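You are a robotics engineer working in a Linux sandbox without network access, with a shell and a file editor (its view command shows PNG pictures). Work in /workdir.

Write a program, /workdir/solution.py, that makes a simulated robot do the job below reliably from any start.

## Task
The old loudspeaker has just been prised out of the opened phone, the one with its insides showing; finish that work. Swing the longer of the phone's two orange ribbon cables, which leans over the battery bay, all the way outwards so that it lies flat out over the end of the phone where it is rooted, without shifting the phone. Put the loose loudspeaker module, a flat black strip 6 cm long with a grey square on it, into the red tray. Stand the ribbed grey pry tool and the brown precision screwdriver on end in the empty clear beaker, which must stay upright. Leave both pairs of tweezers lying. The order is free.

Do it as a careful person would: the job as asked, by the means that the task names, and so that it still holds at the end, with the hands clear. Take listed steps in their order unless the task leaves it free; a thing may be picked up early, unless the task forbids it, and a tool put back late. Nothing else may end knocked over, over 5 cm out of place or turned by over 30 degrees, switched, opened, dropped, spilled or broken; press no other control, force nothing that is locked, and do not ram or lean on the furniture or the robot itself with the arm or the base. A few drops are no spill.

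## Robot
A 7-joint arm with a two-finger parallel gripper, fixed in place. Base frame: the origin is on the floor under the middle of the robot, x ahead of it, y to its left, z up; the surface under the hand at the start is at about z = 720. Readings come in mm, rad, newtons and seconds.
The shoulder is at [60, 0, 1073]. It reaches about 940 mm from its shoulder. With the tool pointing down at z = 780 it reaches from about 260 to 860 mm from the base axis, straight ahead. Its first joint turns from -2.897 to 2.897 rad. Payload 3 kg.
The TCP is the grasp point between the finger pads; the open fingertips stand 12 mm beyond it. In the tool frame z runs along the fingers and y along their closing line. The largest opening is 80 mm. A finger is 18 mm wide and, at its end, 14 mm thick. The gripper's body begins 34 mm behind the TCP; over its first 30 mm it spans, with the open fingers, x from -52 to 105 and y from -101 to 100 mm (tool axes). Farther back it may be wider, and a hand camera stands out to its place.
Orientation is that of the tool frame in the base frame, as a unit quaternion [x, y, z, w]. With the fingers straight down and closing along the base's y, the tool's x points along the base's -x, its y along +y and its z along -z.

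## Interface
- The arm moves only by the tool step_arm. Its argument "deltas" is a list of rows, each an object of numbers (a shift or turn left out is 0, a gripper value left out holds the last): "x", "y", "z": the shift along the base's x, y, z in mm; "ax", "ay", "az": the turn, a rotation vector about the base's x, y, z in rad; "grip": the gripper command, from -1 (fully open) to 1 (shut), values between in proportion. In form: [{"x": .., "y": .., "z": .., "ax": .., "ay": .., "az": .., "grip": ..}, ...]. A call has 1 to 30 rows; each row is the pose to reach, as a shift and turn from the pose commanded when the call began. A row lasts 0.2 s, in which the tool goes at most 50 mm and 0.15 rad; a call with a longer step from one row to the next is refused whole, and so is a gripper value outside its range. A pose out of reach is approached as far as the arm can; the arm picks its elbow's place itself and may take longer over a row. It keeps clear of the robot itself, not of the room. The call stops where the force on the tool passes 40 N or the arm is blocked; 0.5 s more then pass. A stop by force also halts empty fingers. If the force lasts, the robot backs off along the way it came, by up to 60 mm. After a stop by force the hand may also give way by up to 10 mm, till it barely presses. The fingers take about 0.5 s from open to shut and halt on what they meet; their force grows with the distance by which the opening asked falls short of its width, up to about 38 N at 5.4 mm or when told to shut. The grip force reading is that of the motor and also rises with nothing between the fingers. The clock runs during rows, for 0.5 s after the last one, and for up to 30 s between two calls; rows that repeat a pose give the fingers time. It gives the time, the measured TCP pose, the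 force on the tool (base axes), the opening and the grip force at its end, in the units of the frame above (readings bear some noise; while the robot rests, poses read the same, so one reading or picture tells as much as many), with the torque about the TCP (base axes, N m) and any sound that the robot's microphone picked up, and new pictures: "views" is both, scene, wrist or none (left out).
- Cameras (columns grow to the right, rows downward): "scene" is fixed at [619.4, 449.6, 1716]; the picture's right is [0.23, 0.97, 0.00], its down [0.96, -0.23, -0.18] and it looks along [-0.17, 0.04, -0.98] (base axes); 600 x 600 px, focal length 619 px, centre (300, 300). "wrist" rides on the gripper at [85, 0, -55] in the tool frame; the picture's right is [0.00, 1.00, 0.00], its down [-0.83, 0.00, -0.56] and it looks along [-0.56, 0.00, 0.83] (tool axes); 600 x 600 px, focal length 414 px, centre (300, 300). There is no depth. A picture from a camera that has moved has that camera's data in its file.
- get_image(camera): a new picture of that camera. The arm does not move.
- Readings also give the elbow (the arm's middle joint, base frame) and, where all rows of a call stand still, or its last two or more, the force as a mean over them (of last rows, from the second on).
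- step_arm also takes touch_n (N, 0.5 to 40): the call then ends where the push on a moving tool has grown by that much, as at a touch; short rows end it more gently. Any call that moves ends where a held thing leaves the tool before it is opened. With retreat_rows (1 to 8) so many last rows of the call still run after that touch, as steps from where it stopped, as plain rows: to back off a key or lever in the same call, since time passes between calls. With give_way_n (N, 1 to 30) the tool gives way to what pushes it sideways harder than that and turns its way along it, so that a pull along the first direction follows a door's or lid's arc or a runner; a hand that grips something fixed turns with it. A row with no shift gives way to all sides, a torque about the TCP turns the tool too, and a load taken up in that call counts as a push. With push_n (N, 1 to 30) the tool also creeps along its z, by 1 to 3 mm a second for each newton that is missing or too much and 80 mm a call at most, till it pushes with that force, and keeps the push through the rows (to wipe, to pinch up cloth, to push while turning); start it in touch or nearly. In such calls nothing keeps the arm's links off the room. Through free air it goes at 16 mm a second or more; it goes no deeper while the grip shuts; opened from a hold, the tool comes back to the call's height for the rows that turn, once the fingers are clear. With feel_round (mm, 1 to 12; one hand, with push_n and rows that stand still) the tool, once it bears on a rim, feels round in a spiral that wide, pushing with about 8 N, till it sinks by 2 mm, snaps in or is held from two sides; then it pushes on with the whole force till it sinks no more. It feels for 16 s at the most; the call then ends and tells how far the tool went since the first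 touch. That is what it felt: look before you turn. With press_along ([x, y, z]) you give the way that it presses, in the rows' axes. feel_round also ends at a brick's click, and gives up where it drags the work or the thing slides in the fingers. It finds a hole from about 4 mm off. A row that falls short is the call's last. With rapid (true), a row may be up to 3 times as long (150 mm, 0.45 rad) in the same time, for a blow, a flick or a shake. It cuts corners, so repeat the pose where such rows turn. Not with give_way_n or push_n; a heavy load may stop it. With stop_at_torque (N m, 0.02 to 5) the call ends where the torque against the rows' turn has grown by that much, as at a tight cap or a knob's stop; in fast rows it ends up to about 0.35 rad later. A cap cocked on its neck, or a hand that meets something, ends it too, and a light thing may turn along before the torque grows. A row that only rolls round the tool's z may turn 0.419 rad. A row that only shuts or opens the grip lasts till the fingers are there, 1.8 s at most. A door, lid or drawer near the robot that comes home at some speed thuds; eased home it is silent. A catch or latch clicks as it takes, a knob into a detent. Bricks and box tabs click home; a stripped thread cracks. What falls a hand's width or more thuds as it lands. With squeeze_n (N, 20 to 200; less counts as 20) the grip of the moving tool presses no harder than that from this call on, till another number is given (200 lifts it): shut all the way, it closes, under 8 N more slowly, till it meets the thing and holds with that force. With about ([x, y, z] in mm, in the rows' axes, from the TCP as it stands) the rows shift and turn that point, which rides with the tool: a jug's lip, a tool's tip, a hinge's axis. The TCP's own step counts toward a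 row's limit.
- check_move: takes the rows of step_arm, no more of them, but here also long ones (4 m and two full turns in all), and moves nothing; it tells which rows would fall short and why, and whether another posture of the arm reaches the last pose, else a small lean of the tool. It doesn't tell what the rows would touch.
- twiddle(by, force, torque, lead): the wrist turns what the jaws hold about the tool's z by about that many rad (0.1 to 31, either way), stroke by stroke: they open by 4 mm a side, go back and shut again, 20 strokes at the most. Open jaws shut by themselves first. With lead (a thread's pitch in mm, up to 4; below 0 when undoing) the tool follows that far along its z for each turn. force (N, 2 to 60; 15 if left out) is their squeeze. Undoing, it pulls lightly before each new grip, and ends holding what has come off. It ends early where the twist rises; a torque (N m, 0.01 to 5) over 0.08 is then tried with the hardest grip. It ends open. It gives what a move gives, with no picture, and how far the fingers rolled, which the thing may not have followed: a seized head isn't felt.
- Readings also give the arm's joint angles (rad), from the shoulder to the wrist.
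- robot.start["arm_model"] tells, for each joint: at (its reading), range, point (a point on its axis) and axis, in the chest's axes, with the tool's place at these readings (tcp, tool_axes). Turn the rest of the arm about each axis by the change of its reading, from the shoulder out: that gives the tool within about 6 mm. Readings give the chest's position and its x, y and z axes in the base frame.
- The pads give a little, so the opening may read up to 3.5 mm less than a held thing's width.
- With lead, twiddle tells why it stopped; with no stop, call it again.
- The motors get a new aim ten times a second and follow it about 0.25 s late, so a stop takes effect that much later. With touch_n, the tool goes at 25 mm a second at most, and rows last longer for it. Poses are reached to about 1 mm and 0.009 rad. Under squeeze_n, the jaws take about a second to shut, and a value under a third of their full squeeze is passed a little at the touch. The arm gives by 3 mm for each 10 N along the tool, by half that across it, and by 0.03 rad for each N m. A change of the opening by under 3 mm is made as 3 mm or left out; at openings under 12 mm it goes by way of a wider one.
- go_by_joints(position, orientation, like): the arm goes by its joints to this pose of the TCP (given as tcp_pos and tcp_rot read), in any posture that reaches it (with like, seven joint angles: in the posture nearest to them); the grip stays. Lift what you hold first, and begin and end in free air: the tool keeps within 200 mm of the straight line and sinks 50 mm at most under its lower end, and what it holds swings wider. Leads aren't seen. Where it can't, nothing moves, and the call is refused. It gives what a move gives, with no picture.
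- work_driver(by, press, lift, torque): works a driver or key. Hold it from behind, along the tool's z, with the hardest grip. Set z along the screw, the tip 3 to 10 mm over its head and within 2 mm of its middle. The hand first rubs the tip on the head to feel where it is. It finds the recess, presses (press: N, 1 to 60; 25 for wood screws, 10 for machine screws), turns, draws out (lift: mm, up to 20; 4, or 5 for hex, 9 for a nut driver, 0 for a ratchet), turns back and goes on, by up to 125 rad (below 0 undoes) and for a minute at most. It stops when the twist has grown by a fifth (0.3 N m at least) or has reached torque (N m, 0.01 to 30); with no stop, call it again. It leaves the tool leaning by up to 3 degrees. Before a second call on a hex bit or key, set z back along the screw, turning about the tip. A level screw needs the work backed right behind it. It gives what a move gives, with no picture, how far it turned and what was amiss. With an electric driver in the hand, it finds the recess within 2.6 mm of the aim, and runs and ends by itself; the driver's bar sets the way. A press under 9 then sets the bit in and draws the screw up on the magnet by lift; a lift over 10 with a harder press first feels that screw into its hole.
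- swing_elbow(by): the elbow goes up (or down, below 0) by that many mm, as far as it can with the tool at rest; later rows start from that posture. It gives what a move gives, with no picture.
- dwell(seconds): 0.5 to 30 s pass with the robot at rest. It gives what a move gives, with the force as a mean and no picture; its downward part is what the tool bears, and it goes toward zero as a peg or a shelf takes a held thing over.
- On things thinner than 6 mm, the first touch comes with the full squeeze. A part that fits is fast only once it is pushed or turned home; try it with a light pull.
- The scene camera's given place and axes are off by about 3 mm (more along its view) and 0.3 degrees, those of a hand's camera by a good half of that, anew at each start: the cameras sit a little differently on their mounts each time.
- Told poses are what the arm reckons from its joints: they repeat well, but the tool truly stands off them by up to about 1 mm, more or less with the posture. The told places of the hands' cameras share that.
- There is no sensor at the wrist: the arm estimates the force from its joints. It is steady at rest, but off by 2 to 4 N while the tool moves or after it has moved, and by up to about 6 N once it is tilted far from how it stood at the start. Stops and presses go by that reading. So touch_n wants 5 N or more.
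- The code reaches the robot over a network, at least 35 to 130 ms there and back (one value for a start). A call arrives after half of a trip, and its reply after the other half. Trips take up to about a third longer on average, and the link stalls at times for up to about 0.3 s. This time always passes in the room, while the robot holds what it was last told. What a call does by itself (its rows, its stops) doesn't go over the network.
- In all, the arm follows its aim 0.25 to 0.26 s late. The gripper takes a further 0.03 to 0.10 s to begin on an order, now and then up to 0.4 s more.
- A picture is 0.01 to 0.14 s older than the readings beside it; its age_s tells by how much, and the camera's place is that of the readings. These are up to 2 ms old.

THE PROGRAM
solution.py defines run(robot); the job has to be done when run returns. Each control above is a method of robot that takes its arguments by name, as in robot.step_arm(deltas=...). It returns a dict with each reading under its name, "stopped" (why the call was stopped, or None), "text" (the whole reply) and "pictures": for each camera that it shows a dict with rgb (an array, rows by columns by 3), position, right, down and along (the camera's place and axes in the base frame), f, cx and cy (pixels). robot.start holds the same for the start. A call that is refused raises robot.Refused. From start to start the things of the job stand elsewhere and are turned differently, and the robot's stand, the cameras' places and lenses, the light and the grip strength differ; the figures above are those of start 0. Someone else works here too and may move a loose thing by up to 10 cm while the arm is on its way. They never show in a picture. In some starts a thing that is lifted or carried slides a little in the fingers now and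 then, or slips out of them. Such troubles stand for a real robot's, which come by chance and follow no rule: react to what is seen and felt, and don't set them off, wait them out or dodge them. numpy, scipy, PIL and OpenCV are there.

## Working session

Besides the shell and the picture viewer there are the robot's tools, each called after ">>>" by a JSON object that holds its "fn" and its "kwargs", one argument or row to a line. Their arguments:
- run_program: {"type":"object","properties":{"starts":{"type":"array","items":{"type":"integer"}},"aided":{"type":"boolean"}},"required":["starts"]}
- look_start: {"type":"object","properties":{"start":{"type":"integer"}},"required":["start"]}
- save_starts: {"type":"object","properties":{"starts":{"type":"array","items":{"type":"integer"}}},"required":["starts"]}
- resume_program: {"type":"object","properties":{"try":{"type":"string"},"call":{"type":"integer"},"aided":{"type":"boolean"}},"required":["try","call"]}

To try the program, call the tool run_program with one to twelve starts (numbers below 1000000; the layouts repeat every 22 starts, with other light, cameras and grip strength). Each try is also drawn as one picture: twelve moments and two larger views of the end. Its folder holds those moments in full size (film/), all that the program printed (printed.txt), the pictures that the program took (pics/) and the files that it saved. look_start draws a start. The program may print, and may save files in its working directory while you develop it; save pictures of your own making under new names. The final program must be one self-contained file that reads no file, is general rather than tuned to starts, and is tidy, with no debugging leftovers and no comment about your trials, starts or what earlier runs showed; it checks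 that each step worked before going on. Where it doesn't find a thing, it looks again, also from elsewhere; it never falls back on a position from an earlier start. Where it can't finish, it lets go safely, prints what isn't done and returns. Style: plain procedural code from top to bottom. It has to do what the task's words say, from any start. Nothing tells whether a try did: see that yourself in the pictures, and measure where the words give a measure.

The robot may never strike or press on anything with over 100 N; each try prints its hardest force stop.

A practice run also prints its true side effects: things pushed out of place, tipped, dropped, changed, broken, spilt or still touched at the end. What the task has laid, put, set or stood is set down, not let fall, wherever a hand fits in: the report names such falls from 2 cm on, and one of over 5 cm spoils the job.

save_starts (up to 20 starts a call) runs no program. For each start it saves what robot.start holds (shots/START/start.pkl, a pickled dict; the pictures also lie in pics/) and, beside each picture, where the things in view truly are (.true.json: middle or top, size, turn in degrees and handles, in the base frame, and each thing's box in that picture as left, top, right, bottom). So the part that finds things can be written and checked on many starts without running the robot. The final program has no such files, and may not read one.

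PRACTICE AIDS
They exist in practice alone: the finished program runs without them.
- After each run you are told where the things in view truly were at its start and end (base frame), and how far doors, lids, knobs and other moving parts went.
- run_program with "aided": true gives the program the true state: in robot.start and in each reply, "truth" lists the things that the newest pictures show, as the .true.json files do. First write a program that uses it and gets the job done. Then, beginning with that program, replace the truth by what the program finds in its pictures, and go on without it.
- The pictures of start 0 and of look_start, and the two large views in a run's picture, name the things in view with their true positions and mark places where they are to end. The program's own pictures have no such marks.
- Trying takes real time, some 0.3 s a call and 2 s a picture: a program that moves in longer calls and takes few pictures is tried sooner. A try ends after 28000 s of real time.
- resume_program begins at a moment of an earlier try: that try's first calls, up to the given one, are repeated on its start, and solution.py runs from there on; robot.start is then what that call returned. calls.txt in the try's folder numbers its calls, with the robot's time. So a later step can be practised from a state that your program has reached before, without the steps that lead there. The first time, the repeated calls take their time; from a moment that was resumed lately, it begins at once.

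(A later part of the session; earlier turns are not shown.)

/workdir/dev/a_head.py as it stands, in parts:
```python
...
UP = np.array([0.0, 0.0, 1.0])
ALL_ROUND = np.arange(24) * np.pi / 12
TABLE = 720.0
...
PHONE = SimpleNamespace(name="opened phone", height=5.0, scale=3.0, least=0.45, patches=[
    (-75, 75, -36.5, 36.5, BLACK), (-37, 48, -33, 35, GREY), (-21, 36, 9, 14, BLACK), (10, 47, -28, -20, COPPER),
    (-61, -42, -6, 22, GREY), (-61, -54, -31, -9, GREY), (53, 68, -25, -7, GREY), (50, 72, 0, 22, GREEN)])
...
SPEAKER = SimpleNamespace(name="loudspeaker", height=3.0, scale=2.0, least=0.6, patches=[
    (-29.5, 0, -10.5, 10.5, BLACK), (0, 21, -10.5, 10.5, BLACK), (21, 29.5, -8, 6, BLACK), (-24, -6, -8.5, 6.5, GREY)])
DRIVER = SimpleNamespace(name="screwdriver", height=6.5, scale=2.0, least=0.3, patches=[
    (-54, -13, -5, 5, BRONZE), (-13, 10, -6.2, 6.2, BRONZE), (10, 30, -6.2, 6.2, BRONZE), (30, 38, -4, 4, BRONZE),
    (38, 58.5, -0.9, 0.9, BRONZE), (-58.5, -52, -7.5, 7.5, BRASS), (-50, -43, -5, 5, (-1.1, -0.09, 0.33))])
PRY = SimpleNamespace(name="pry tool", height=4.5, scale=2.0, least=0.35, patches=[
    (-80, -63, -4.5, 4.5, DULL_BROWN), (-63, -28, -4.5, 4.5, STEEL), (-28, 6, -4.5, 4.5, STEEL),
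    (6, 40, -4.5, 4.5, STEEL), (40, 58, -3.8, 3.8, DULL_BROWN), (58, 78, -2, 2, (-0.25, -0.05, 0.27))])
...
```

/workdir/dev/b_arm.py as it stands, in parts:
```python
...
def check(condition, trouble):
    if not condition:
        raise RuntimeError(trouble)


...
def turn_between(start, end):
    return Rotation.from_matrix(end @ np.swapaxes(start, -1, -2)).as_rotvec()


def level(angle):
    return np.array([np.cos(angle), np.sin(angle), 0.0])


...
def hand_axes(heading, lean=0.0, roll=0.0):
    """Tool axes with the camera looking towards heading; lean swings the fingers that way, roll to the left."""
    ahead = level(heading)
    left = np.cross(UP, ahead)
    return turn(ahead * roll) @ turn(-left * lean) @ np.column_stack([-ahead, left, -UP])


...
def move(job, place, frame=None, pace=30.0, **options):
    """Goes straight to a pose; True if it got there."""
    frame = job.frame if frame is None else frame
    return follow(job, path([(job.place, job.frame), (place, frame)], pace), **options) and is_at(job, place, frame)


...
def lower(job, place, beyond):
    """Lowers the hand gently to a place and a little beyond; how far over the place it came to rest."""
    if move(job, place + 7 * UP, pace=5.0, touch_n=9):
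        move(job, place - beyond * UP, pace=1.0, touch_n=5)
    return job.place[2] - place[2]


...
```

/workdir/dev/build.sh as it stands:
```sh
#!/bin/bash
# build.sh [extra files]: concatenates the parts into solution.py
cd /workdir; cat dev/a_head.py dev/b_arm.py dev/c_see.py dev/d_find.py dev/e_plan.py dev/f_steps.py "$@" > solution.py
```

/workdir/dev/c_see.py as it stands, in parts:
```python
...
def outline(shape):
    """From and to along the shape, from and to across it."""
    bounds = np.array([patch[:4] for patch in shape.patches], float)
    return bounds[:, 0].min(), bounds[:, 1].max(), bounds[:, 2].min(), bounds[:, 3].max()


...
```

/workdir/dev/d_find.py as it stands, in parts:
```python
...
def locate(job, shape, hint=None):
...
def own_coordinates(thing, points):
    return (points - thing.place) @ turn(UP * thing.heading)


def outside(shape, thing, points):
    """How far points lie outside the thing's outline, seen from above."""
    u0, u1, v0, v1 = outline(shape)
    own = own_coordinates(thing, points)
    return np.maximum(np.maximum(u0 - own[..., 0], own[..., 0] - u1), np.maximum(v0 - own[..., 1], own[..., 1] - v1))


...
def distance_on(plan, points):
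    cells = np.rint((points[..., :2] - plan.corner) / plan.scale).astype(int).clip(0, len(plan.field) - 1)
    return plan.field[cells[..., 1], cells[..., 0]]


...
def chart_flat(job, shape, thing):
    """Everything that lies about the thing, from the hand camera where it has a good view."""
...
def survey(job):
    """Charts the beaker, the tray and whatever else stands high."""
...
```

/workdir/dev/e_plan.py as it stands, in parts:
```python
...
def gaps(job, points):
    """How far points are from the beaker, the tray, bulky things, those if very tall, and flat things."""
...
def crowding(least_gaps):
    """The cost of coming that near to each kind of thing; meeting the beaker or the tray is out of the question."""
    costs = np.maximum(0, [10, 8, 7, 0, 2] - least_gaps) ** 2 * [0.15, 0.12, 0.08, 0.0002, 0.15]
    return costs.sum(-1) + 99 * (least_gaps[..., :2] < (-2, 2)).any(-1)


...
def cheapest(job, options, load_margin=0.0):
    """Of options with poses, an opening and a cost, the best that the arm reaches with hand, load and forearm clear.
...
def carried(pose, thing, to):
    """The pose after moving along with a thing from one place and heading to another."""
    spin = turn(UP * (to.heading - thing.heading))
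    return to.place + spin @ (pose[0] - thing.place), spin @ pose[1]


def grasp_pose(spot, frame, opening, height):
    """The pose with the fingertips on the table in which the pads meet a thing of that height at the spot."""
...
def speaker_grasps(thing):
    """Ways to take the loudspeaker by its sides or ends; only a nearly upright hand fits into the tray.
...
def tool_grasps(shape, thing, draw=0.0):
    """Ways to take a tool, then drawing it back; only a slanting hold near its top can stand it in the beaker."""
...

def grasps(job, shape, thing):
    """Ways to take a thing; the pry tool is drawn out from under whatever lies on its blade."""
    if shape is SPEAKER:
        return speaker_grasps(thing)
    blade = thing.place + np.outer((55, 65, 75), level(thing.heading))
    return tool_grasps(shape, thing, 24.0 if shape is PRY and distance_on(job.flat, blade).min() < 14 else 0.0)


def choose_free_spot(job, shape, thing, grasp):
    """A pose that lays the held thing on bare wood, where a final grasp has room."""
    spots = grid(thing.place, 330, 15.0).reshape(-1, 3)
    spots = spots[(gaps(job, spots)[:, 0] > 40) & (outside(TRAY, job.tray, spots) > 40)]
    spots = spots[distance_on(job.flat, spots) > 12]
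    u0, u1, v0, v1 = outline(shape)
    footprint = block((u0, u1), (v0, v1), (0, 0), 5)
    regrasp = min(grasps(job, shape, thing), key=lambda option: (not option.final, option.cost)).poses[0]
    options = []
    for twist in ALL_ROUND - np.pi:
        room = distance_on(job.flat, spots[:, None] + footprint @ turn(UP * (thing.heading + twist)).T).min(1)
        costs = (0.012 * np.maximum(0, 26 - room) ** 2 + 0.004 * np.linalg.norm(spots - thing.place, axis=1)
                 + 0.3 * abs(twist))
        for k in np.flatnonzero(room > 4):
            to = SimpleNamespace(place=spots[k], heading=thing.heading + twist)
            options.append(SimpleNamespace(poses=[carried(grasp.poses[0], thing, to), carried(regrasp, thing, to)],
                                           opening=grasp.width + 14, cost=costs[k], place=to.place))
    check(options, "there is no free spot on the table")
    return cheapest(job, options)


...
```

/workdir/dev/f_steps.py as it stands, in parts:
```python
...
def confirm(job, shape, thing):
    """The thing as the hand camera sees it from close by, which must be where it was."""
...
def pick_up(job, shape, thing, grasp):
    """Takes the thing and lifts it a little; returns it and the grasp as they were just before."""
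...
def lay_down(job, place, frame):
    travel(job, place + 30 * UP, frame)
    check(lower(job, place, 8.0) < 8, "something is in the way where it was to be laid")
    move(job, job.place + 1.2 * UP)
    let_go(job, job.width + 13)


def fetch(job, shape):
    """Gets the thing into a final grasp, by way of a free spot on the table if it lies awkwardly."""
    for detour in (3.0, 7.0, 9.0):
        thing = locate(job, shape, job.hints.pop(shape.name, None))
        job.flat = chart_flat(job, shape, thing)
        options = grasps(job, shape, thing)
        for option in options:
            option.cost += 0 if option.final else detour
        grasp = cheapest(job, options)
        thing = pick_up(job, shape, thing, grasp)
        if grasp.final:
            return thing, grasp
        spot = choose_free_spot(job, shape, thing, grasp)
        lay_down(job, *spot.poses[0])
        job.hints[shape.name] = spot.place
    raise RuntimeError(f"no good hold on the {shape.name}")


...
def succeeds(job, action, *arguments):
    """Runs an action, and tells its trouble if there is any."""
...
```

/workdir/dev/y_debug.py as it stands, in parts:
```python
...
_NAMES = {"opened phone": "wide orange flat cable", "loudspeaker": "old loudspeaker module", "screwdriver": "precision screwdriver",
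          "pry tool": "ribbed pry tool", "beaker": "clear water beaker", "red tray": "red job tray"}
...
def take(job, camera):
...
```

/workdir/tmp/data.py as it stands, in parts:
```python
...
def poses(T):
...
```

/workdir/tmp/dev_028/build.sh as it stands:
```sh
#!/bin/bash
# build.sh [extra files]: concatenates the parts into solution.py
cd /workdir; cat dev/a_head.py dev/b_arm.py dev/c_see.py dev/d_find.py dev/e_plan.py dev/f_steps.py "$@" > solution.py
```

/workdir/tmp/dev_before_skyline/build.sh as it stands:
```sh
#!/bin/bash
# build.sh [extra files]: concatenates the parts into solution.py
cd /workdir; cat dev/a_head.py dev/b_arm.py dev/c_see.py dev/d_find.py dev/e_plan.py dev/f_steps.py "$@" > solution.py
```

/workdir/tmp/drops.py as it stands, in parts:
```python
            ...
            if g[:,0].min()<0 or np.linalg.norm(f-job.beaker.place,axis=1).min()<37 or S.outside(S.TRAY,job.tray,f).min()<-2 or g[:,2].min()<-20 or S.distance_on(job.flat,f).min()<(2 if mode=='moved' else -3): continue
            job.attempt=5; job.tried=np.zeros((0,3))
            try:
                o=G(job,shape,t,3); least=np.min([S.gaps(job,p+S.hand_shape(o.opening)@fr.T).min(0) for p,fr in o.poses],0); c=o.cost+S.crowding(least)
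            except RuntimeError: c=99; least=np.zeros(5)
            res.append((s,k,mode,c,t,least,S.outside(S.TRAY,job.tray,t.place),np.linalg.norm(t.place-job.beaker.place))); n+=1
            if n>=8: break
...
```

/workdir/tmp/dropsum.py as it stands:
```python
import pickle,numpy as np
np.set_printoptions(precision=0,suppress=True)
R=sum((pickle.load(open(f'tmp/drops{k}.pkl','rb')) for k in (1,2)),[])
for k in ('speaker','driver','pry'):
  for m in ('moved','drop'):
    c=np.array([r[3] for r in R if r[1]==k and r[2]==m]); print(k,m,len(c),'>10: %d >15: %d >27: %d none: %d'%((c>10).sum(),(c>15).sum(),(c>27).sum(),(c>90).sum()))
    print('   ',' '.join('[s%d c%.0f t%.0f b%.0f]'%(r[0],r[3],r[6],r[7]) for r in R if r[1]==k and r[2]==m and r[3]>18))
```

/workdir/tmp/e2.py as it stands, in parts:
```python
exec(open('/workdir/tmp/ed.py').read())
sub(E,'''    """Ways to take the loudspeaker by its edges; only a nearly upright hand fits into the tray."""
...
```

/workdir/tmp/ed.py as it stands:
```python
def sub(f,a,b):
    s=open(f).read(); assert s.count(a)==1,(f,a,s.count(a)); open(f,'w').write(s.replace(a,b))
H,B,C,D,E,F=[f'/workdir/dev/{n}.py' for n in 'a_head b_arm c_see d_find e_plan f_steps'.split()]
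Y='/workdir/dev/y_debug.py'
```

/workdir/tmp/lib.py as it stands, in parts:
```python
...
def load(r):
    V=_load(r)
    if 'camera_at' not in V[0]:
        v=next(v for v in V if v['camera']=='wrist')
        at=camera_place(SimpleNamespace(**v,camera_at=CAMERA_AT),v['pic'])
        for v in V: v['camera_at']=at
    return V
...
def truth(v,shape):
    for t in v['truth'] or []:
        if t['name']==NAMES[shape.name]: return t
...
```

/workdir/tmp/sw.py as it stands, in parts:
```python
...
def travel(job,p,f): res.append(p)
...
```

```bash
cd /workdir && cp tmp/drops1.pkl tmp/drops1_old.pkl && cp tmp/drops2.pkl tmp/drops2_old.pkl && cat > tmp/e3.py <<'EOF'
exec(open('/workdir/tmp/ed.py').read())
sub(E,"(least_gaps[..., :2] < (-2, 2))","(least_gaps[..., :2] < (0.5, 2))")
sub(E,'''def grasps(job, shape, thing):
    """Ways to take a thing; the pry tool is drawn out from under whatever lies on its blade."""
    if shape is SPEAKER:
        return speaker_grasps(thing)
    blade = thing.place + np.outer((55, 65, 75), level(thing.heading))
    return tool_grasps(shape, thing, 24.0 if shape is PRY and distance_on(job.flat, blade).min() < 14 else 0.0)
''','''def skew_grasps(job, shape, thing):
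    """Last resorts for a tool that lies hemmed in: the fingers close on it askew, which swings it round."""
    options = []
    for hold, skew in product(shape.holds, (-0.7, -0.35, 0.35, 0.7)):
        spot = thing.place + hold * level(thing.heading)
        swung = SimpleNamespace(place=spot - hold * level(thing.heading + skew), heading=thing.heading + skew)
        axis = swung.place + np.outer(np.linspace(*outline(shape)[:2], 20), level(swung.heading))
        cost = 8 + 6 * abs(skew) + 0.3 * np.maximum(0, 5 - gaps(job, axis).min(0)[[0, 1, 4]]).sum()
        opening = shape.width + 14 + 25 * abs(skew)
        options += [SimpleNamespace(poses=[grasp_pose(spot, hand_axes(swung.heading + side, lean), opening, shape.middle)],
                                    opening=opening, width=shape.width, cost=cost + 3 * abs(lean), final=False)
                    for side, lean in product((0, np.pi), np.arange(-3, 4) * 0.17)]
    return options


def grasps(job, shape, thing):
    """Ways to take a thing; the pry tool is drawn out from under whatever lies on its blade."""
    if shape is SPEAKER:
        return speaker_grasps(thing)
    blade = thing.place + np.outer((55, 65, 75), level(thing.heading))
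    draw = 24.0 if shape is PRY and distance_on(job.flat, blade).min() < 14 else 0.0
    return tool_grasps(shape, thing, draw) + skew_grasps(job, shape, thing)
''')
EOF
python3 tmp/e3.py; dev/build.sh; python3 - <<'EOF'
s=open('/workdir/tmp/drops.py').read()
s=s.replace("rng=np","OLD=pickle.load(open(f'tmp/drops{sys.argv[2]}_old.pkl','rb'))\nrng=np")
s=s.replace("            try:\n","            try:\n                if OLD[len(res)][3]<12: raise KeyError\n")
s=s.replace("            except RuntimeError","            except KeyError: c=OLD[len(res)][3]; least=OLD[len(res)][5]\n            except RuntimeError")
open('/workdir/tmp/drops_b.py','w').write(s)
s=open('/workdir/tmp/dropsum.py').read().replace("'[s%d c%.0f t%.0f b%.0f]'%(r[0],r[3],r[6],r[7])","'[s%d c%.0f t%.0f b%.0f %s]'%(r[0],r[3],r[6],r[7],np.minimum(r[5],99)[[0,1,2,4]] if r[3]<90 else r[4].place[:2])")
open('/workdir/tmp/dropsum.py','w').write(s)
EOF
(python3 tmp/drops_b.py "range(0,11)" 1 > tmp/p1.txt 2>&1 &) ; timeout 570 python3 tmp/drops_b.py "range(11,22)" 2 > tmp/p2.txt 2>&1; sleep 20; cat tmp/p1.txt tmp/p2.txt; python3 tmp/dropsum.py
```

```text
Traceback (most recent call last):
  File "/workdir/tmp/drops_b.py", line 22, in <module>
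    o=G(job,shape,t,3); least=np.min([S.gaps(job,p+S.hand_shape(o.opening)@fr.T).min(0) for p,fr in o.poses],0); c=o.cost+S.crowding(least)
  File "/workdir/tmp/plan.py", line 21, in G
    return S.cheapest(job,o)
           ~~~~~~~~~~^^^^^^^
  File "/workdir/solution.py", line 841, in cheapest
    places, frames = (np.array([[pose[k] for pose in option.poses] for option in batch]) for k in (0, 1))
    ^^^^^^^^^^^^^^
  File "/workdir/solution.py", line 841, in <genexpr>
    places, frames = (np.array([[pose[k] for pose in option.poses] for option in batch]) for k in (0, 1))
                      ~~~~~~~~^^^^^^^^^^^^^^^^^^^^^^^^^^^^^^^^^^^^^^^^^^^^^^^^^^^^^^^^^^
ValueError: setting an array element with a sequence. The requested array has an inhomogeneous shape after 1 dimensions. The detected shape was (150,) + inhomogeneous part.
Traceback (most recent call last):
  File "/workdir/tmp/drops_b.py", line 22, in <module>
    o=G(job,shape,t,3); least=np.min([S.gaps(job,p+S.hand_shape(o.opening)@fr.T).min(0) for p,fr in o.poses],0); c=o.cost+S.crowding(least)
  File "/workdir/tmp/plan.py", line 21, in G
    return S.cheapest(job,o)
           ~~~~~~~~~~^^^^^^^
  File "/workdir/solution.py", line 841, in cheapest
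    places, frames = (np.array([[pose[k] for pose in option.poses] for option in batch]) for k in (0, 1))
    ^^^^^^^^^^^^^^
  File "/workdir/solution.py", line 841, in <genexpr>
    places, frames = (np.array([[pose[k] for pose in option.poses] for option in batch]) for k in (0, 1))
                      ~~~~~~~~^^^^^^^^^^^^^^^^^^^^^^^^^^^^^^^^^^^^^^^^^^^^^^^^^^^^^^^^^^
ValueError: setting an array element with a sequence. The requested array has an inhomogeneous shape after 1 dimensions. The detected shape was (150,) + inhomogeneous part.
speaker moved 88 >10: 19 >15: 13 >27: 1 none: 0
    [s1 c30 t79 b70 [ 5.  2. -7. 25.]] [s1 c23 t62 b89 [ 9.  6. -8. 31.]] [s1 c25 t59 b92 [ 8.  6. -9. 34.]] [s3 c23 t96 b59 [-2.  9. 99.  2.]] [s3 c19 t87 b68 [ 2. 11. 99.  2.]] [s6 c21 t100 b59 [-2. 17. 46. 37.]] [s12 c24 t87 b67 [-2. 17.  7. 37.]] [s14 c20 t59 b59 [-1. 15. 99. 29.]] [s18 c19 t80 b93 [-1. 11. 99. 30.]] [s19 c19 t49 b56 [-1.  7. 71. 20.]]
speaker drop 88 >10: 10 >15: 7 >27: 3 none: 1
    [s1 c19 t35 b114 [10. 11. -7. 32.]] [s5 c28 t26 b100 [-2.  4. 99.  2.]] [s12 c99 t20 b133 [628. 351.]] [s13 c31 t23 b72 [-2.  8. 85.  6.]] [s14 c26 t36 b90 [-2.  6. 99. 18.]]
driver moved 88 >10: 1 >15: 1 >27: 0 none: 0
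    
driver drop 88 >10: 9 >15: 8 >27: 3 none: 3
    [s0 c99 t260 b119 [591. 685.]] [s3 c22 t101 b105 [-1. 17. 99.  4.]] [s9 c24 t328 b61 [-1. 99.  6. 33.]] [s13 c24 t162 b87 [-2. 25.  2. 13.]] [s13 c21 t28 b55 [ 1.  2. 99.  9.]] [s14 c24 t64 b78 [-2. 35. 78.  2.]] [s18 c99 t136 b72 [759. 555.]] [s21 c99 t231 b108 [717. 675.]]
pry moved 88 >10: 18 >15: 7 >27: 7 none: 6
    [s0 c99 t355 b326 [373. 780.]] [s3 c99 t326 b318 [370. 781.]] [s17 c99 t442 b332 [381. 778.]] [s18 c28 t331 b267 [99. 99. -8. -4.]] [s21 c99 t365 b327 [424. 778.]] [s21 c99 t369 b344 [405. 780.]] [s21 c99 t366 b347 [398. 776.]]
pry drop 88 >10: 14 >15: 11 >27: 3 none: 3
    [s0 c26 t153 b68 [-2. 16. 65.  3.]] [s1 c99 t121 b91 [801. -92.]] [s3 c26 t212 b69 [-2. 62. 20.  4.]] [s6 c24 t120 b99 [-1. 19. 80.  2.]] [s11 c24 t143 b64 [-1. 19. 28.  9.]] [s14 c25 t132 b70 [-2. 53. 41. 21.]] [s17 c99 t294 b87 [678. 665.]] [s19 c26 t113 b60 [-2. 60. 38.  3.]] [s20 c99 t268 b117 [403. 800.]]
```

```bash
cd /workdir && python3 - <<'EOF'
exec(open('/workdir/tmp/ed.py').read())
sub(E,'''    draw = 24.0 if shape is PRY and distance_on(job.flat, blade).min() < 14 else 0.0
    return tool_grasps(shape, thing, draw) + skew_grasps(job, shape, thing)
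''','''    if shape is PRY and distance_on(job.flat, blade).min() < 14:
        return tool_grasps(shape, thing, draw=24.0)
    return tool_grasps(shape, thing) + skew_grasps(job, shape, thing)
''')
EOF
dev/build.sh; (python3 tmp/drops_b.py "range(0,11)" 1 > tmp/p1.txt 2>&1 &) ; timeout 570 python3 tmp/drops_b.py "range(11,22)" 2 > tmp/p2.txt 2>&1; sleep 20; cat tmp/p1.txt tmp/p2.txt; python3 tmp/dropsum.py
```

```text
speaker moved 88 >10: 19 >15: 13 >27: 5 none: 4
    [s1 c30 t79 b70 [ 5.  2. -7. 25.]] [s1 c23 t62 b89 [ 9.  6. -8. 31.]] [s1 c25 t59 b92 [ 8.  6. -9. 34.]] [s3 c20 t96 b59 [ 2. 11. 99.  2.]] [s3 c19 t87 b68 [ 2. 11. 99.  2.]] [s6 c99 t93 b66 [651. 518.]] [s6 c20 t100 b59 [ 2. 10. 72. 24.]] [s12 c24 t87 b67 [ 2. 28. -5. 36.]] [s14 c99 t59 b59 [527. 527.]] [s18 c99 t80 b93 [689. 495.]] [s19 c99 t49 b56 [685. 390.]]
speaker drop 88 >10: 10 >15: 7 >27: 4 none: 4
    [s1 c19 t35 b114 [10. 11. -7. 32.]] [s5 c99 t26 b100 [510. 451.]] [s12 c99 t20 b133 [628. 351.]] [s13 c99 t23 b72 [570. 342.]] [s14 c99 t36 b90 [491. 507.]]
driver moved 88 >10: 1 >15: 1 >27: 0 none: 0
    
driver drop 88 >10: 9 >15: 7 >27: 4 none: 4
    [s0 c99 t260 b119 [591. 685.]] [s9 c99 t328 b61 [821.  91.]] [s13 c21 t28 b55 [ 1.  2. 99.  9.]] [s18 c99 t136 b72 [759. 555.]] [s21 c99 t231 b108 [717. 675.]]
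pry moved 88 >10: 18 >15: 7 >27: 7 none: 3
    [s0 c99 t355 b326 [373. 780.]] [s3 c99 t326 b318 [370. 781.]] [s17 c99 t442 b332 [381. 778.]] [s18 c28 t331 b267 [99. 99. -8. -4.]] [s21 c38 t365 b327 [99. 99. -2. -7.]] [s21 c33 t369 b344 [99. 99.  4. -7.]] [s21 c31 t366 b347 [99. 99.  5. -7.]]
pry drop 88 >10: 14 >15: 11 >27: 9 none: 9
    [s0 c99 t153 b68 [556. 578.]] [s1 c99 t121 b91 [801. -92.]] [s3 c99 t212 b69 [594. 651.]] [s6 c99 t120 b99 [574. 545.]] [s11 c99 t143 b64 [619. 518.]] [s14 c99 t132 b70 [465. 606.]] [s17 c99 t294 b87 [678. 665.]] [s19 c99 t113 b60 [616. 442.]] [s20 c99 t268 b117 [403. 800.]]
```

```bash
cd /workdir && cat > dev/z_probe.py <<'EOF'

def tr(job, shape):
    for cam in ("wrist", "scene"):
        take(job, cam); t = job.truth.get(_NAMES[shape.name])
        if t:
            h = np.radians(t["yaw"] + (90 if shape is SPEAKER else 180 if shape is DRIVER else 0))
            return SimpleNamespace(place=np.array([*t["centre"][:2], TABLE]) - (5 * level(h) if shape is DRIVER else 0), heading=h)
def accomplish(job, shape, step, verify):
    if shape is PHONE: return True
    job.attempt = 0; survey(job)
    thing = locate(job, shape); job.flat = chart_flat(job, shape, thing)
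    grasp = cheapest(job, grasps(job, shape, thing)); thing = pick_up(job, shape, thing, grasp)
    to = SimpleNamespace(place=np.array([545., 330, 720]), heading=1.2)
    options = [carried(grasp.poses[0], thing, SimpleNamespace(place=to.place, heading=h)) for h in (1.2, 1.2 + np.pi)]
    lay_down(job, *min(options, key=lambda p: np.linalg.norm(turn_between(job.frame, p[1]))))
    t = tr(job, shape); sign = 1
    for lean, skew, force in ((0.5, 1.57, 5), (0.5, 1.57, 8), (0.75, 1.57, 5), (0.75, 1.1, 5), (0.25, 1.57, 5), (0.5, 0.6, 5)):
        h = t.heading + skew
        if np.cos(h - 0.3) < 0: h += np.pi
        frame = hand_axes(h, lean)
        top = t.place + shape.middle * UP + shape.middle * (UP if shape is SPEAKER else -frame[:, 2] if skew > 1 else UP)
        place = top - 12 * frame[:, 2] if shape is not SPEAKER and skew > 1 else grasp_pose(top, frame, 0.0, 0.0)[0]
        travel(job, place + 30 * UP, frame, 0.0)
        over = lower(job, place, 4.0); z = job.place[2]
        a = level(t.heading) * np.sign(level(t.heading) @ level(1.2)) * sign; sign = -sign
        ok = move(job, job.place + 60 * a, pace=5.0, push_n=force, press_along=[0, 0, -1])
        f, dz = job.reply["ft_force"], job.place[2] - z
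        move(job, job.place + 40 * UP); u = tr(job, shape)
        print(shape.name, lean, skew, force, "over %.1f dz %.1f" % (over, dz), f, job.reply["stopped"], "moved", own_coordinates(t, u.place)[:2], "turned %.2f" % ((u.heading - t.heading + 1.57) % np.pi - 1.57)); t = u
    thing = locate(job, shape, t.place); job.hints[shape.name] = thing.place
    succeeds(job, step, shape)
    return True
def check_cable(job, shape): pass
check_speaker = check_tool = check_cable
EOF
dev/build.sh dev/y_debug.py dev/z_probe.py
```

```text
(no output)
```

>>> {"fn": "run_program", "kwargs": {
  "starts": [8],
  "aided": true
}}

```text
start 8: the program ran to its end; ended at 741 s after 323 calls; force stops 4, the hardest at 40 N; side effects: phone was pushed out of place; camera module was pushed out of place; pry tool is still touched; picture: runs/041_start8/film.png
truly, at the start (base frame, mm): wide orange flat cable middle [421.0, 400.0, 734.0], turned to 158.0 degrees (shut 0.0, open 180.0); old loudspeaker module middle [537.0, 450.0, 722.0], turned -90.0 degrees; red job tray middle [823.0, 224.0, 745.0], turned 74.0 degrees; ribbed pry tool middle [401.0, 635.0, 724.0], turned 171.0 degrees; clear water beaker middle [640.0, 510.0, 778.0], turned -90.0 degrees; precision screwdriver middle [438.0, 594.0, 726.0], turned -37.0 degrees; wide cable plug middle [424.0, 454.0, 764.0], turned to -11.0 degrees (shut -25.0, open 1.0); wide cable middle middle [423.0, 428.0, 747.0], turned to -7.1 degrees (shut -25.0, open 1.0); short brown flat cable middle [371.0, 406.0, 723.0], turned to -0.0 degrees (shut 0.0, open 100.0); opened phone middle [396.0, 433.0, 724.0], turned -92.0 degrees; fine tweezer leaf middle [385.0, 568.0, 724.0], turned to 8.2 degrees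 (shut 0.0, open 8.0); fine tweezers middle [393.0, 575.0, 724.0], turned 1.0 degrees; front camera module middle [480.0, 406.0, 722.0], turned -57.0 degrees; perforated tweezer leaf middle [391.0, 607.0, 726.0], turned to 1.7 degrees (shut 0.0, open 2.0); small steel bracket middle [492.0, 470.0, 720.0], turned -90.0 degrees; perforated tweezers middle [383.0, 612.0, 723.0], turned 147.0 degrees
truly, at the end (base frame, mm): old loudspeaker module middle [824.0, 224.0, 726.0], turned -47.0 degrees; red job tray middle [823.0, 224.0, 745.0], turned 74.0 degrees; ribbed pry tool middle [642.0, 519.0, 970.0], turned -105.0 degrees; clear water beaker middle [640.0, 508.0, 778.0], turned -90.0 degrees; swivel cap middle [653.0, 482.0, 818.0], turned to -271.8 degrees (shut 0.0, open 360.0); blue flux box middle [561.0, 644.0, 750.0], turned -46.0 degrees; wipes box middle [602.0, 705.0, 761.0], turned -47.0 degrees; red phone middle [785.0, 550.0, 724.0], turned -82.0 degrees; solder paste box middle [528.0, 664.0, 738.0], turned -115.0 degrees; teal phone middle [785.0, 440.0, 724.0], turned -94.0 degrees; black port tester middle [602.0, 705.0, 736.0], turned -44.0 degrees; clear parts tub middle [560.0, 698.0, 750.0], turned -46.0 degrees; stickers box middle [573.0, 743.0, 754.0], turned -45.0 degrees; amber heat tape roll middle [533.0, 708.0, 740.0], turned -90.0 degrees; navy tin lid middle [499.0, 683.0, 736.0], turned -90.0 degrees; blue solder wick spool middle [574.0, 742.0, 730.0], turned -90.0 degrees
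truly, parts that move: wide orange flat cable turns from 0 (shut) to 180 (open) degrees: 158 at the start, 158 to 170.6 on the way, 170.6 at the end; wide cable plug turns from -25 (shut) to 1 (open) degrees: -11 at the start, -25 to -10.9 on the way, -24.9 at the end; wide cable middle turns from -25 (shut) to 1 (open) degrees: -7.1 at the start, -11.5 to -6.8 on the way, -11.4 at the end; short brown flat cable turns from 0 (shut) to 100 (open) degrees: -0 at the start, -0 to -0 on the way, -0 at the end; fine tweezer leaf turns from 0 (shut) to 8 (open) degrees: 8.2 at the start, 8.2 to 8.2 on the way, 8.2 at the end; perforated tweezer leaf turns from 0 (shut) to 2 (open) degrees: 1.7 at the start, 1.7 to 1.7 on the way, 1.7 at the end; ports drawer slides from 0 (shut) to 105 (open) mm: 0 at the start, 0 to 0 on the way, 0 at the end; old phone battery pull tab turns from -9 (shut) to 180 (open) degrees: -9 at the start, -9 to -9 on the way, -9 at the end
loudspeaker 0.5 1.57 5 over 1.1 dz -0.2 [-2.3, -3.9, 6.3] None moved [27.6 -2.2] turned -0.02
loudspeaker 0.5 1.57 8 over 0.9 dz 0.1 [-0.8, 3.5, 9.2] None moved [-32.3  -0.1] turned 0.02
loudspeaker 0.75 1.57 5 over 13.5 dz -0.1 [-2.5, -2.1, 5.0] None moved [0. 0.] turned 0.00
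loudspeaker 0.75 1.1 5 over 13.7 dz -0.7 [0.8, 1.7, 5.4] None moved [0. 0.] turned 0.00
loudspeaker 0.25 1.57 5 over 0.8 dz -0.1 [-1.5, -3.8, 7.0] None moved [29.1 -0.6] turned -0.03
loudspeaker 0.5 0.6 5 over 0.9 dz 0.0 [0.6, 2.6, 4.8] None moved [-33.2  -1.1] turned -0.03
screwdriver 0.5 1.57 5 over -2.6 dz -5.5 [-2.5, -0.9, 1.1] None moved [  5.4 -10.4] turned -0.07
screwdriver 0.5 1.57 8 over -1.2 dz -7.4 [-1.7, -0.6, 2.2] None moved [-14.  -10.2] turned 0.02
screwdriver 0.75 1.57 5 over 6.9 dz -0.3 [-2.1, -2.4, 5.1] None moved [0. 0.] turned 0.00
screwdriver 0.75 1.1 5 over 7.5 dz -0.4 [1.8, 2.8, 5.5] None moved [0. 0.] turned 0.00
screwdriver 0.25 1.57 5 over -0.6 dz -9.9 [-1.0, -0.6, 0.2] None moved [ 22.9 -13.3] turned -0.07
screwdriver 0.5 0.6 5 over -1.1 dz -0.3 [0.0, 0.9, 4.1] None moved [-60.    0.9] turned 0.02
pry tool 0.5 1.57 5 over 0.5 dz -4.1 [-3.6, -1.0, 3.7] None moved [-15.3   9.1] turned 0.00
pry tool 0.5 1.57 8 over 0.3 dz -3.5 [-0.7, -0.1, 0.7] None moved [19.2  8.5] turned 0.02
pry tool 0.75 1.57 5 over 12.1 dz -0.9 [-3.6, -4.3, 7.2] None moved [0. 0.] turned 0.00
pry tool 0.75 1.1 5 over 12.9 dz -1.6 [-0.5, 2.9, 5.6] None moved [0. 0.] turned 0.00
pry tool 0.25 1.57 5 over 0.8 dz -1.8 [-1.6, -2.9, 6.1] None moved [-55.9   7.3] turned 0.00
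pry tool 0.5 0.6 5 over 0.5 dz -0.4 [0.5, 1.3, 5.1] None moved [59.8 -0.6] turned 0.00
stand_tool: the hand did not get to its place
All done.
```

```bash
cd /workdir && cat > tmp/e4.py <<'EOF'
exec(open('/workdir/tmp/ed.py').read())
s=open(E).read()
a=s.index('def skew_grasps'); b=s.index('def choose_free_spot')
s=s[:a]+'''def grasps(job, shape, thing):
    """Ways to take a thing; the pry tool is drawn out from under whatever lies on its blade."""
    if shape is SPEAKER:
        return speaker_grasps(thing)
    blade = thing.place + np.outer((55, 65, 75), level(thing.heading))
    return tool_grasps(shape, thing, 24.0 if shape is PRY and distance_on(job.flat, blade).min() < 14 else 0.0)


def choose_drag(job, shape, thing):
    """Poses in which an edge of the shut fingertips bears across a thing and draws it lengthwise into the open."""
    along = level(thing.heading)
    options = []
    for stroke in (-90, -60, -35, 35, 60, 90):
        shift = stroke / 2 if shape is SPEAKER else stroke            # the flat strip slips under the fingers
        track = thing.place + np.outer(outline(shape)[stroke > 0] + np.linspace(0.1, 1, 20) * shift, along)
        room, clearance = gaps(job, thing.place + shift * along)[:3].min(), gaps(job, track).min(0)
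        cost = 0.05 * max(0, 120 - room) + 0.3 * np.clip(5 - clearance[4], 0, 15) + 99 * (clearance[:2].min() < 0)
        for skew, lean in product(ALL_ROUND, (0, -0.25, 0.25, -0.5, 0.5, -0.75)):
            if shape is SPEAKER or not lean or abs(np.cos(skew)) > 0.45:
                frame = hand_axes(thing.heading + skew, lean)
                place = grasp_pose(thing.place + 2 * shape.middle * UP, frame, 0.0, 0.0)[0]
                options += [SimpleNamespace(poses=[(place + (hold + k * stroke) * along, frame) for k in (0, 0.5, 1)],
                                            cost=cost + abs(lean) + 0.02 * hold * np.sign(stroke), opening=0.0,
                                            place=thing.place + shift * along) for hold in shape.holds]
    return cheapest(job, options)


'''+s[b:]
open(E,'w').write(s)
sub(F,'''def fetch(job, shape):
    """Gets the thing into a final grasp, by way of a free spot on the table if it lies awkwardly."""
    for detour in (3.0, 7.0, 9.0):
''','''def drag(job, shape, thing):
    """Draws a thing out of a corner where the hand can't grasp it; returns where it should lie now."""
    plan = choose_drag(job, shape, thing)
    place, frame = plan.poses[0]
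    travel(job, place + 55 * UP, frame, plan.opening)
    confirm(job, shape, thing)
    check(lower(job, place, 4.0) < 4, f"the fingers met something above the {shape.name}")
    move(job, job.place + plan.poses[-1][0] - place, pace=5.0, push_n=5, press_along=[0, 0, -1])
    move(job, job.place + 30 * UP, pace=6.0)
    return plan.place


def fetch(job, shape):
    """Gets the thing into a final grasp, by way of a free spot on the table if it lies awkwardly."""
    for detour in (3.0, 7.0, 9.0):
''')
sub(F,'''        grasp = cheapest(job, options)
        thing = pick_up''','''        try:
            grasp = cheapest(job, options)
        except RuntimeError:
            job.hints[shape.name] = drag(job, shape, thing)
            continue
        thing = pick_up''')
EOF
python3 tmp/e4.py; dev/build.sh; python3 - <<'EOF'
s=open('/workdir/tmp/drops_b.py').read()
a=s.index("            job.attempt=5"); b=s.index("            res.append")
s=s[:a]+'''            c=OLD[len(res)][3]; least=OLD[len(res)][5]; job.tried=np.zeros((0,3))
            if c>12:
                log=[]; u=t; job.attempt=0; c=99
                while job.attempt<6 and len(log)<8:
                    try: o=G(job,shape,u,3); log.append('G%.0f'%o.cost); c=0; break
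                    except RuntimeError: pass
                    try: o=S.choose_drag(job,shape,u); log.append('D%.0f'%((o.place-u.place)@S.level(u.heading))); u=NS(place=o.place,heading=u.heading)
                    except RuntimeError: job.attempt+=1; log.append('-')
                if len(log)>1: print(s,k[:3],mode[0],'t%.0f b%.0f'%(S.outside(S.TRAY,job.tray,t.place),np.linalg.norm(t.place-job.beaker.place)),''.join(log),'FAIL' if c else '',end=' | ',flush=True)
'''+s[b:]
open('/workdir/tmp/drops_c.py','w').write(s)
EOF
(python3 tmp/drops_c.py "range(0,11)" 1 > tmp/p1.txt 2>&1 &) ; timeout 570 python3 tmp/drops_c.py "range(11,22)" 2 > tmp/p2.txt 2>&1; sleep 5; cat tmp/p1.txt tmp/p2.txt; pgrep -f drops_c
```

```text
0 dri d t260 b119 ------ FAIL | 0 dri m t217 b112 -G6  | 0 pry d t153 b68 D35G4  | 0 pry m t355 b326 ---D90G5  | 1 spe m t79 b70 --D-18G5  | 1 spe m t62 b89 D-18G6  | 1 spe m t15 b139 -G3  | 1 spe d t35 b114 -G4  | 1 spe m t59 b92 D-18G2  | 1 pry d t121 b91 ------ FAIL | 3 spe m t96 b59 ---G10  | 3 spe m t87 b68 --G10  | 3 dri d t101 b105 D35G4  | 3 pry m t326 b318 D35D-35D35D-35D35D-35D35D-35 FAIL | 3 pry d t212 b69 ------ FAIL | 5 spe d t67 b68 D30G4  | 5 spe d t26 b100 ------ FAIL | 6 spe m t106 b51 -G6  | 6 spe m t93 b66 ------ FAIL | 6 spe m t100 b59 D-30G10  | 11 spe m t47 b65 -G2  | 11 spe d t46 b103 D18G7  | 11 pry d t117 b74 D35D35D-35D35D-35D-35G4  | 11 pry d t143 b64 D90G5  | 12 spe d t20 b133 ------ FAIL | 12 spe m t59 b94 D-18G4  | 12 spe m t87 b67 ---G3  | 13 spe d t23 b72 D-45G1  | 13 dri d t162 b87 D-90G0  | 13 dri d t28 b55 D90G3  | 14 spe d t36 b90 ------ FAIL | 14 spe m t59 b59 ------ FAIL | 14 spe d t60 b69 -G2  | 14 dri d t64 b78 D-35G5  | 14 pry d t132 b70 D60G3  | 17 pry d t294 b87 ------ FAIL | 17 pry m t442 b332 --D35D-35D35D-35D35D-35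 FAIL | 18 spe m t80 b93 D-18G5  | 10520
```

```bash
cd /workdir && sleep 100; cat tmp/p1.txt | tr '|' '\n' | tail -n +20 | tr '\n' '|'; echo; cat tmp/p2.txt | tr '|' '\n' | tail -n +20 | tr '\n' '|'; pkill -f drops_c; grep -n get_image runs/038_start114/calls.txt | sed -n 8,12p; python3 tmp/mkresume.py 4 loudspeaker && dev/build.sh dev/y_debug.py dev/z_resume.py
```

```text
 6 spe m t100 b59 D-30G10  | 6 pry d t120 b99 D35D-60G5  | 7 spe m t168 b55 D-30G1  | 9 dri d t328 b61 ------ FAIL | 
23:23 77.4 s get_image
26:26 86.9 s get_image
37:37 107.2 s get_image
39:39 117.2 s get_image
41:41 122.2 s get_image
```

>>> {"fn": "resume_program", "kwargs": {
  "try": "038_start114",
  "call": 53,
  "aided": true
}}

```text
start 114: the program ran to its end; ended at 620 s after 177 calls; force stops 0; side effects: speaker was dropped, not set down; old loudspeaker module was let fall 13 cm into its place; picture: runs/042_start114/film.png
truly, at the start (base frame, mm): wide orange flat cable middle [421.0, 400.0, 734.0], turned to 158.0 degrees (shut 0.0, open 180.0); old loudspeaker module middle [537.0, 450.0, 722.0], turned -90.0 degrees; red job tray middle [661.0, 235.0, 745.0], turned 95.0 degrees; ribbed pry tool middle [401.0, 635.0, 724.0], turned 171.0 degrees; clear water beaker middle [627.0, 497.0, 778.0], turned -66.0 degrees; precision screwdriver middle [438.0, 594.0, 726.0], turned -37.0 degrees; wide cable plug middle [424.0, 454.0, 764.0], turned to -11.0 degrees (shut -25.0, open 1.0); wide cable middle middle [423.0, 428.0, 747.0], turned to -7.1 degrees (shut -25.0, open 1.0); short brown flat cable middle [371.0, 406.0, 723.0], turned to -0.0 degrees (shut 0.0, open 100.0); opened phone middle [396.0, 433.0, 724.0], turned -92.0 degrees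; front camera module middle [480.0, 406.0, 722.0], turned -57.0 degrees; old phone battery lead middle [480.0, 335.0, 723.0], turned to -0.1 degrees (shut -10.0, open 170.0); small steel bracket middle [492.0, 470.0, 720.0], turned -90.0 degrees; old phone battery middle [458.0, 284.0, 722.0], turned -136.0 degrees; fine tweezer leaf middle [385.0, 568.0, 724.0], turned to 8.2 degrees (shut 0.0, open 8.0); fine tweezers middle [393.0, 575.0, 724.0], turned 1.0 degrees
truly, at the end (base frame, mm): wide orange flat cable middle [426.0, 366.0, 727.0], turned to -0.0 degrees (shut 0.0, open 180.0); old loudspeaker module middle [607.0, 360.0, 722.0], turned -168.0 degrees; red job tray middle [661.0, 235.0, 745.0], turned 95.0 degrees; clear water beaker middle [627.0, 497.0, 778.0], turned -66.0 degrees; precision screwdriver middle [438.0, 594.0, 726.0], turned -37.0 degrees; small steel bracket middle [492.0, 470.0, 720.0], turned -90.0 degrees; white pry card middle [519.0, 563.0, 720.0], turned -90.0 degrees; front camera module middle [480.0, 406.0, 722.0], turned -57.0 degrees; blue flux box middle [561.0, 644.0, 750.0], turned -46.0 degrees; opened phone middle [396.0, 433.0, 724.0], turned -92.0 degrees; solder paste box middle [528.0, 664.0, 738.0], turned -115.0 degrees; old phone battery lead middle [480.0, 335.0, 723.0], turned to -0.1 degrees (shut -10.0, open 170.0); wide cable middle middle [435.0, 336.0, 726.0], turned to -3.7 degrees (shut -25.0, open 1.0); short brown flat cable middle [371.0, 406.0, 723.0], turned to -0.0 degrees (shut 0.0, open 100.0); wipes box middle [602.0, 705.0, 761.0], turned -47.0 degrees; clear parts tub middle [560.0, 698.0, 750.0], turned -46.0 degrees
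truly, parts that move: wide orange flat cable turns from 0 (shut) to 180 (open) degrees: 158 at the start, -0 to 158 on the way, -0 at the end; wide cable plug turns from -25 (shut) to 1 (open) degrees: -11 at the start, -25 to 1 on the way, 1 at the end; wide cable middle turns from -25 (shut) to 1 (open) degrees: -7.1 at the start, -25 to -3.7 on the way, -3.7 at the end; short brown flat cable turns from 0 (shut) to 100 (open) degrees: -0 at the start, -0 to -0 on the way, -0 at the end; old phone battery lead turns from -10 (shut) to 170 (open) degrees: -0.1 at the start, -0.1 to -0.1 on the way, -0.1 at the end; fine tweezer leaf turns from 0 (shut) to 8 (open) degrees: 8.2 at the start, 8.2 to 8.2 on the way, 8.2 at the end; old phone battery pull tab turns from -9 (shut) to 180 (open) degrees: -9 at the start, -9 to -9 on the way, -9 at the end; ports drawer slides from 0 (shut) to 105 (open) mm: 0 at the start, 0 to 0 on the way, 0 at the end
stow_speaker: it slipped out of the fingers
check_speaker: the loudspeaker has not been set down
stow_speaker: the loudspeaker is not where it was
check_speaker: the loudspeaker has not been set down
stow_speaker: the loudspeaker is not where it was
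check_speaker: the loudspeaker has not been set down
stow_speaker: the loudspeaker is not where it was
check_speaker: the loudspeaker has not been set down
stow_speaker: the loudspeaker is not where it was
check_speaker: the loudspeaker has not been set down
stow_speaker: the loudspeaker is not where it was
check_speaker: the loudspeaker has not been set down
check_speaker: the loudspeaker has not been set down
stow_speaker: the loudspeaker is not where it was
check_speaker: the loudspeaker has not been set down
stow_speaker: the loudspeaker is not where it was
check_speaker: the loudspeaker has not been set down
stow_speaker: the loudspeaker is not where it was
check_speaker: the loudspeaker has not been set down
stow_speaker: the loudspeaker is not where it was
check_speaker: the loudspeaker has not been set down
stow_speaker: the loudspeaker is not where it was
check_speaker: the loudspeaker has not been set down
stow_speaker: the loudspeaker is not where it was
check_speaker: the loudspeaker has not been set down
check_tool: the screwdriver does not stand in the beaker
check_tool: the pry tool does not stand in the beaker
Not done: put the loudspeaker into the tray
```

```bash
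cd /workdir && r=$(ls -d runs/*_start114 | tail -1); grep -v "search\|standing" $r/log.txt | cut -c1-200 | head -30
```

```text
  163 survey done cpu 8
  174   plan 6.0 [ 7.5  2.3 99.  99.  15.1] z [  5 -17 -98] roll 0.00 [607.6 362.2 733.4] {'opening': 57.5, 'final': 1.0}
  189   confirm loudspeaker v4 0.85 [-1.4 -0.7] 0.006 err [ 2.1 -0.8]
  195   lower 0.7 touch [-1.2, -0.6, 2.2]
  196   grip 0.0 -> 19.7 43.1 [1.05, 0.96, -0.48, 1.67, 0.37, 0.69, 1.71]
  198   plan 0.6 [85.   7.9 99.  87.5 99. ] z [  2 -17 -98] roll 0.00 [660.5 258.8 737.2] {'opening': 33.0}
  198   route 131 130 125 126 126 129 115
  201   STOP stopped in row 1: the held thing left the tool; the commanded pose is now the measured one [610.  353.4 865. ] 0.0 [-1.8, 0.8, 1.6] [1.12, 0.7, -0.59, 1.75, 0.27, 0.87, 1.74]
  201   ! stow_speaker it slipped out of the fingers
  202   grip 22.0 -> 22.0 0.0 [1.12, 0.7, -0.59, 1.75, 0.27, 0.87, 1.74]
  204 free_hand done cpu 15
  204   ! check_speaker the loudspeaker has not been set down
  210 survey done cpu 23
  228   plan 0.4 [13.5 12.9 99.  99.  37.5] z [   0    0 -100] roll -0.00 [603.2 373.6 732. ] {'opening': 35.0, 'final': 1.0}
  239   ! confirm the loudspeaker is not where it was
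  239   ! stow_speaker the loudspeaker is not where it was
  240   grip 41.0 -> 41.0 0.0 [0.72, 0.73, -0.13, 1.76, 0.14, 0.66, -1.27]
  242 free_hand done cpu 27
  242   ! check_speaker the loudspeaker has not been set down
  247 survey done cpu 35
  264   plan 0.9 [19.1 15.4 99.  99.  39.2] z [  -2    8 -100] roll -0.00 [602.2 383.7 732.7] {'opening': 35.0, 'final': 1.0}
  272   ! confirm the loudspeaker is not where it was
  272   ! stow_speaker the loudspeaker is not where it was
  273   grip 41.0 -> 41.0 0.0 [0.61, 0.73, -0.01, 1.76, 0.15, 0.62, -1.3]
  275 free_hand done cpu 39
  275   ! check_speaker the loudspeaker has not been set down
  279 survey done cpu 47
  297   plan 1.1 [23.1  7.1 99.  99.  16.6] z [   1   -9 -100] roll 0.00 [608.6 354.5 732.7] {'opening': 38.75, 'final': 1.0}
  305   ! confirm the loudspeaker is not where it was
  305   ! stow_speaker the loudspeaker is not where it was
```

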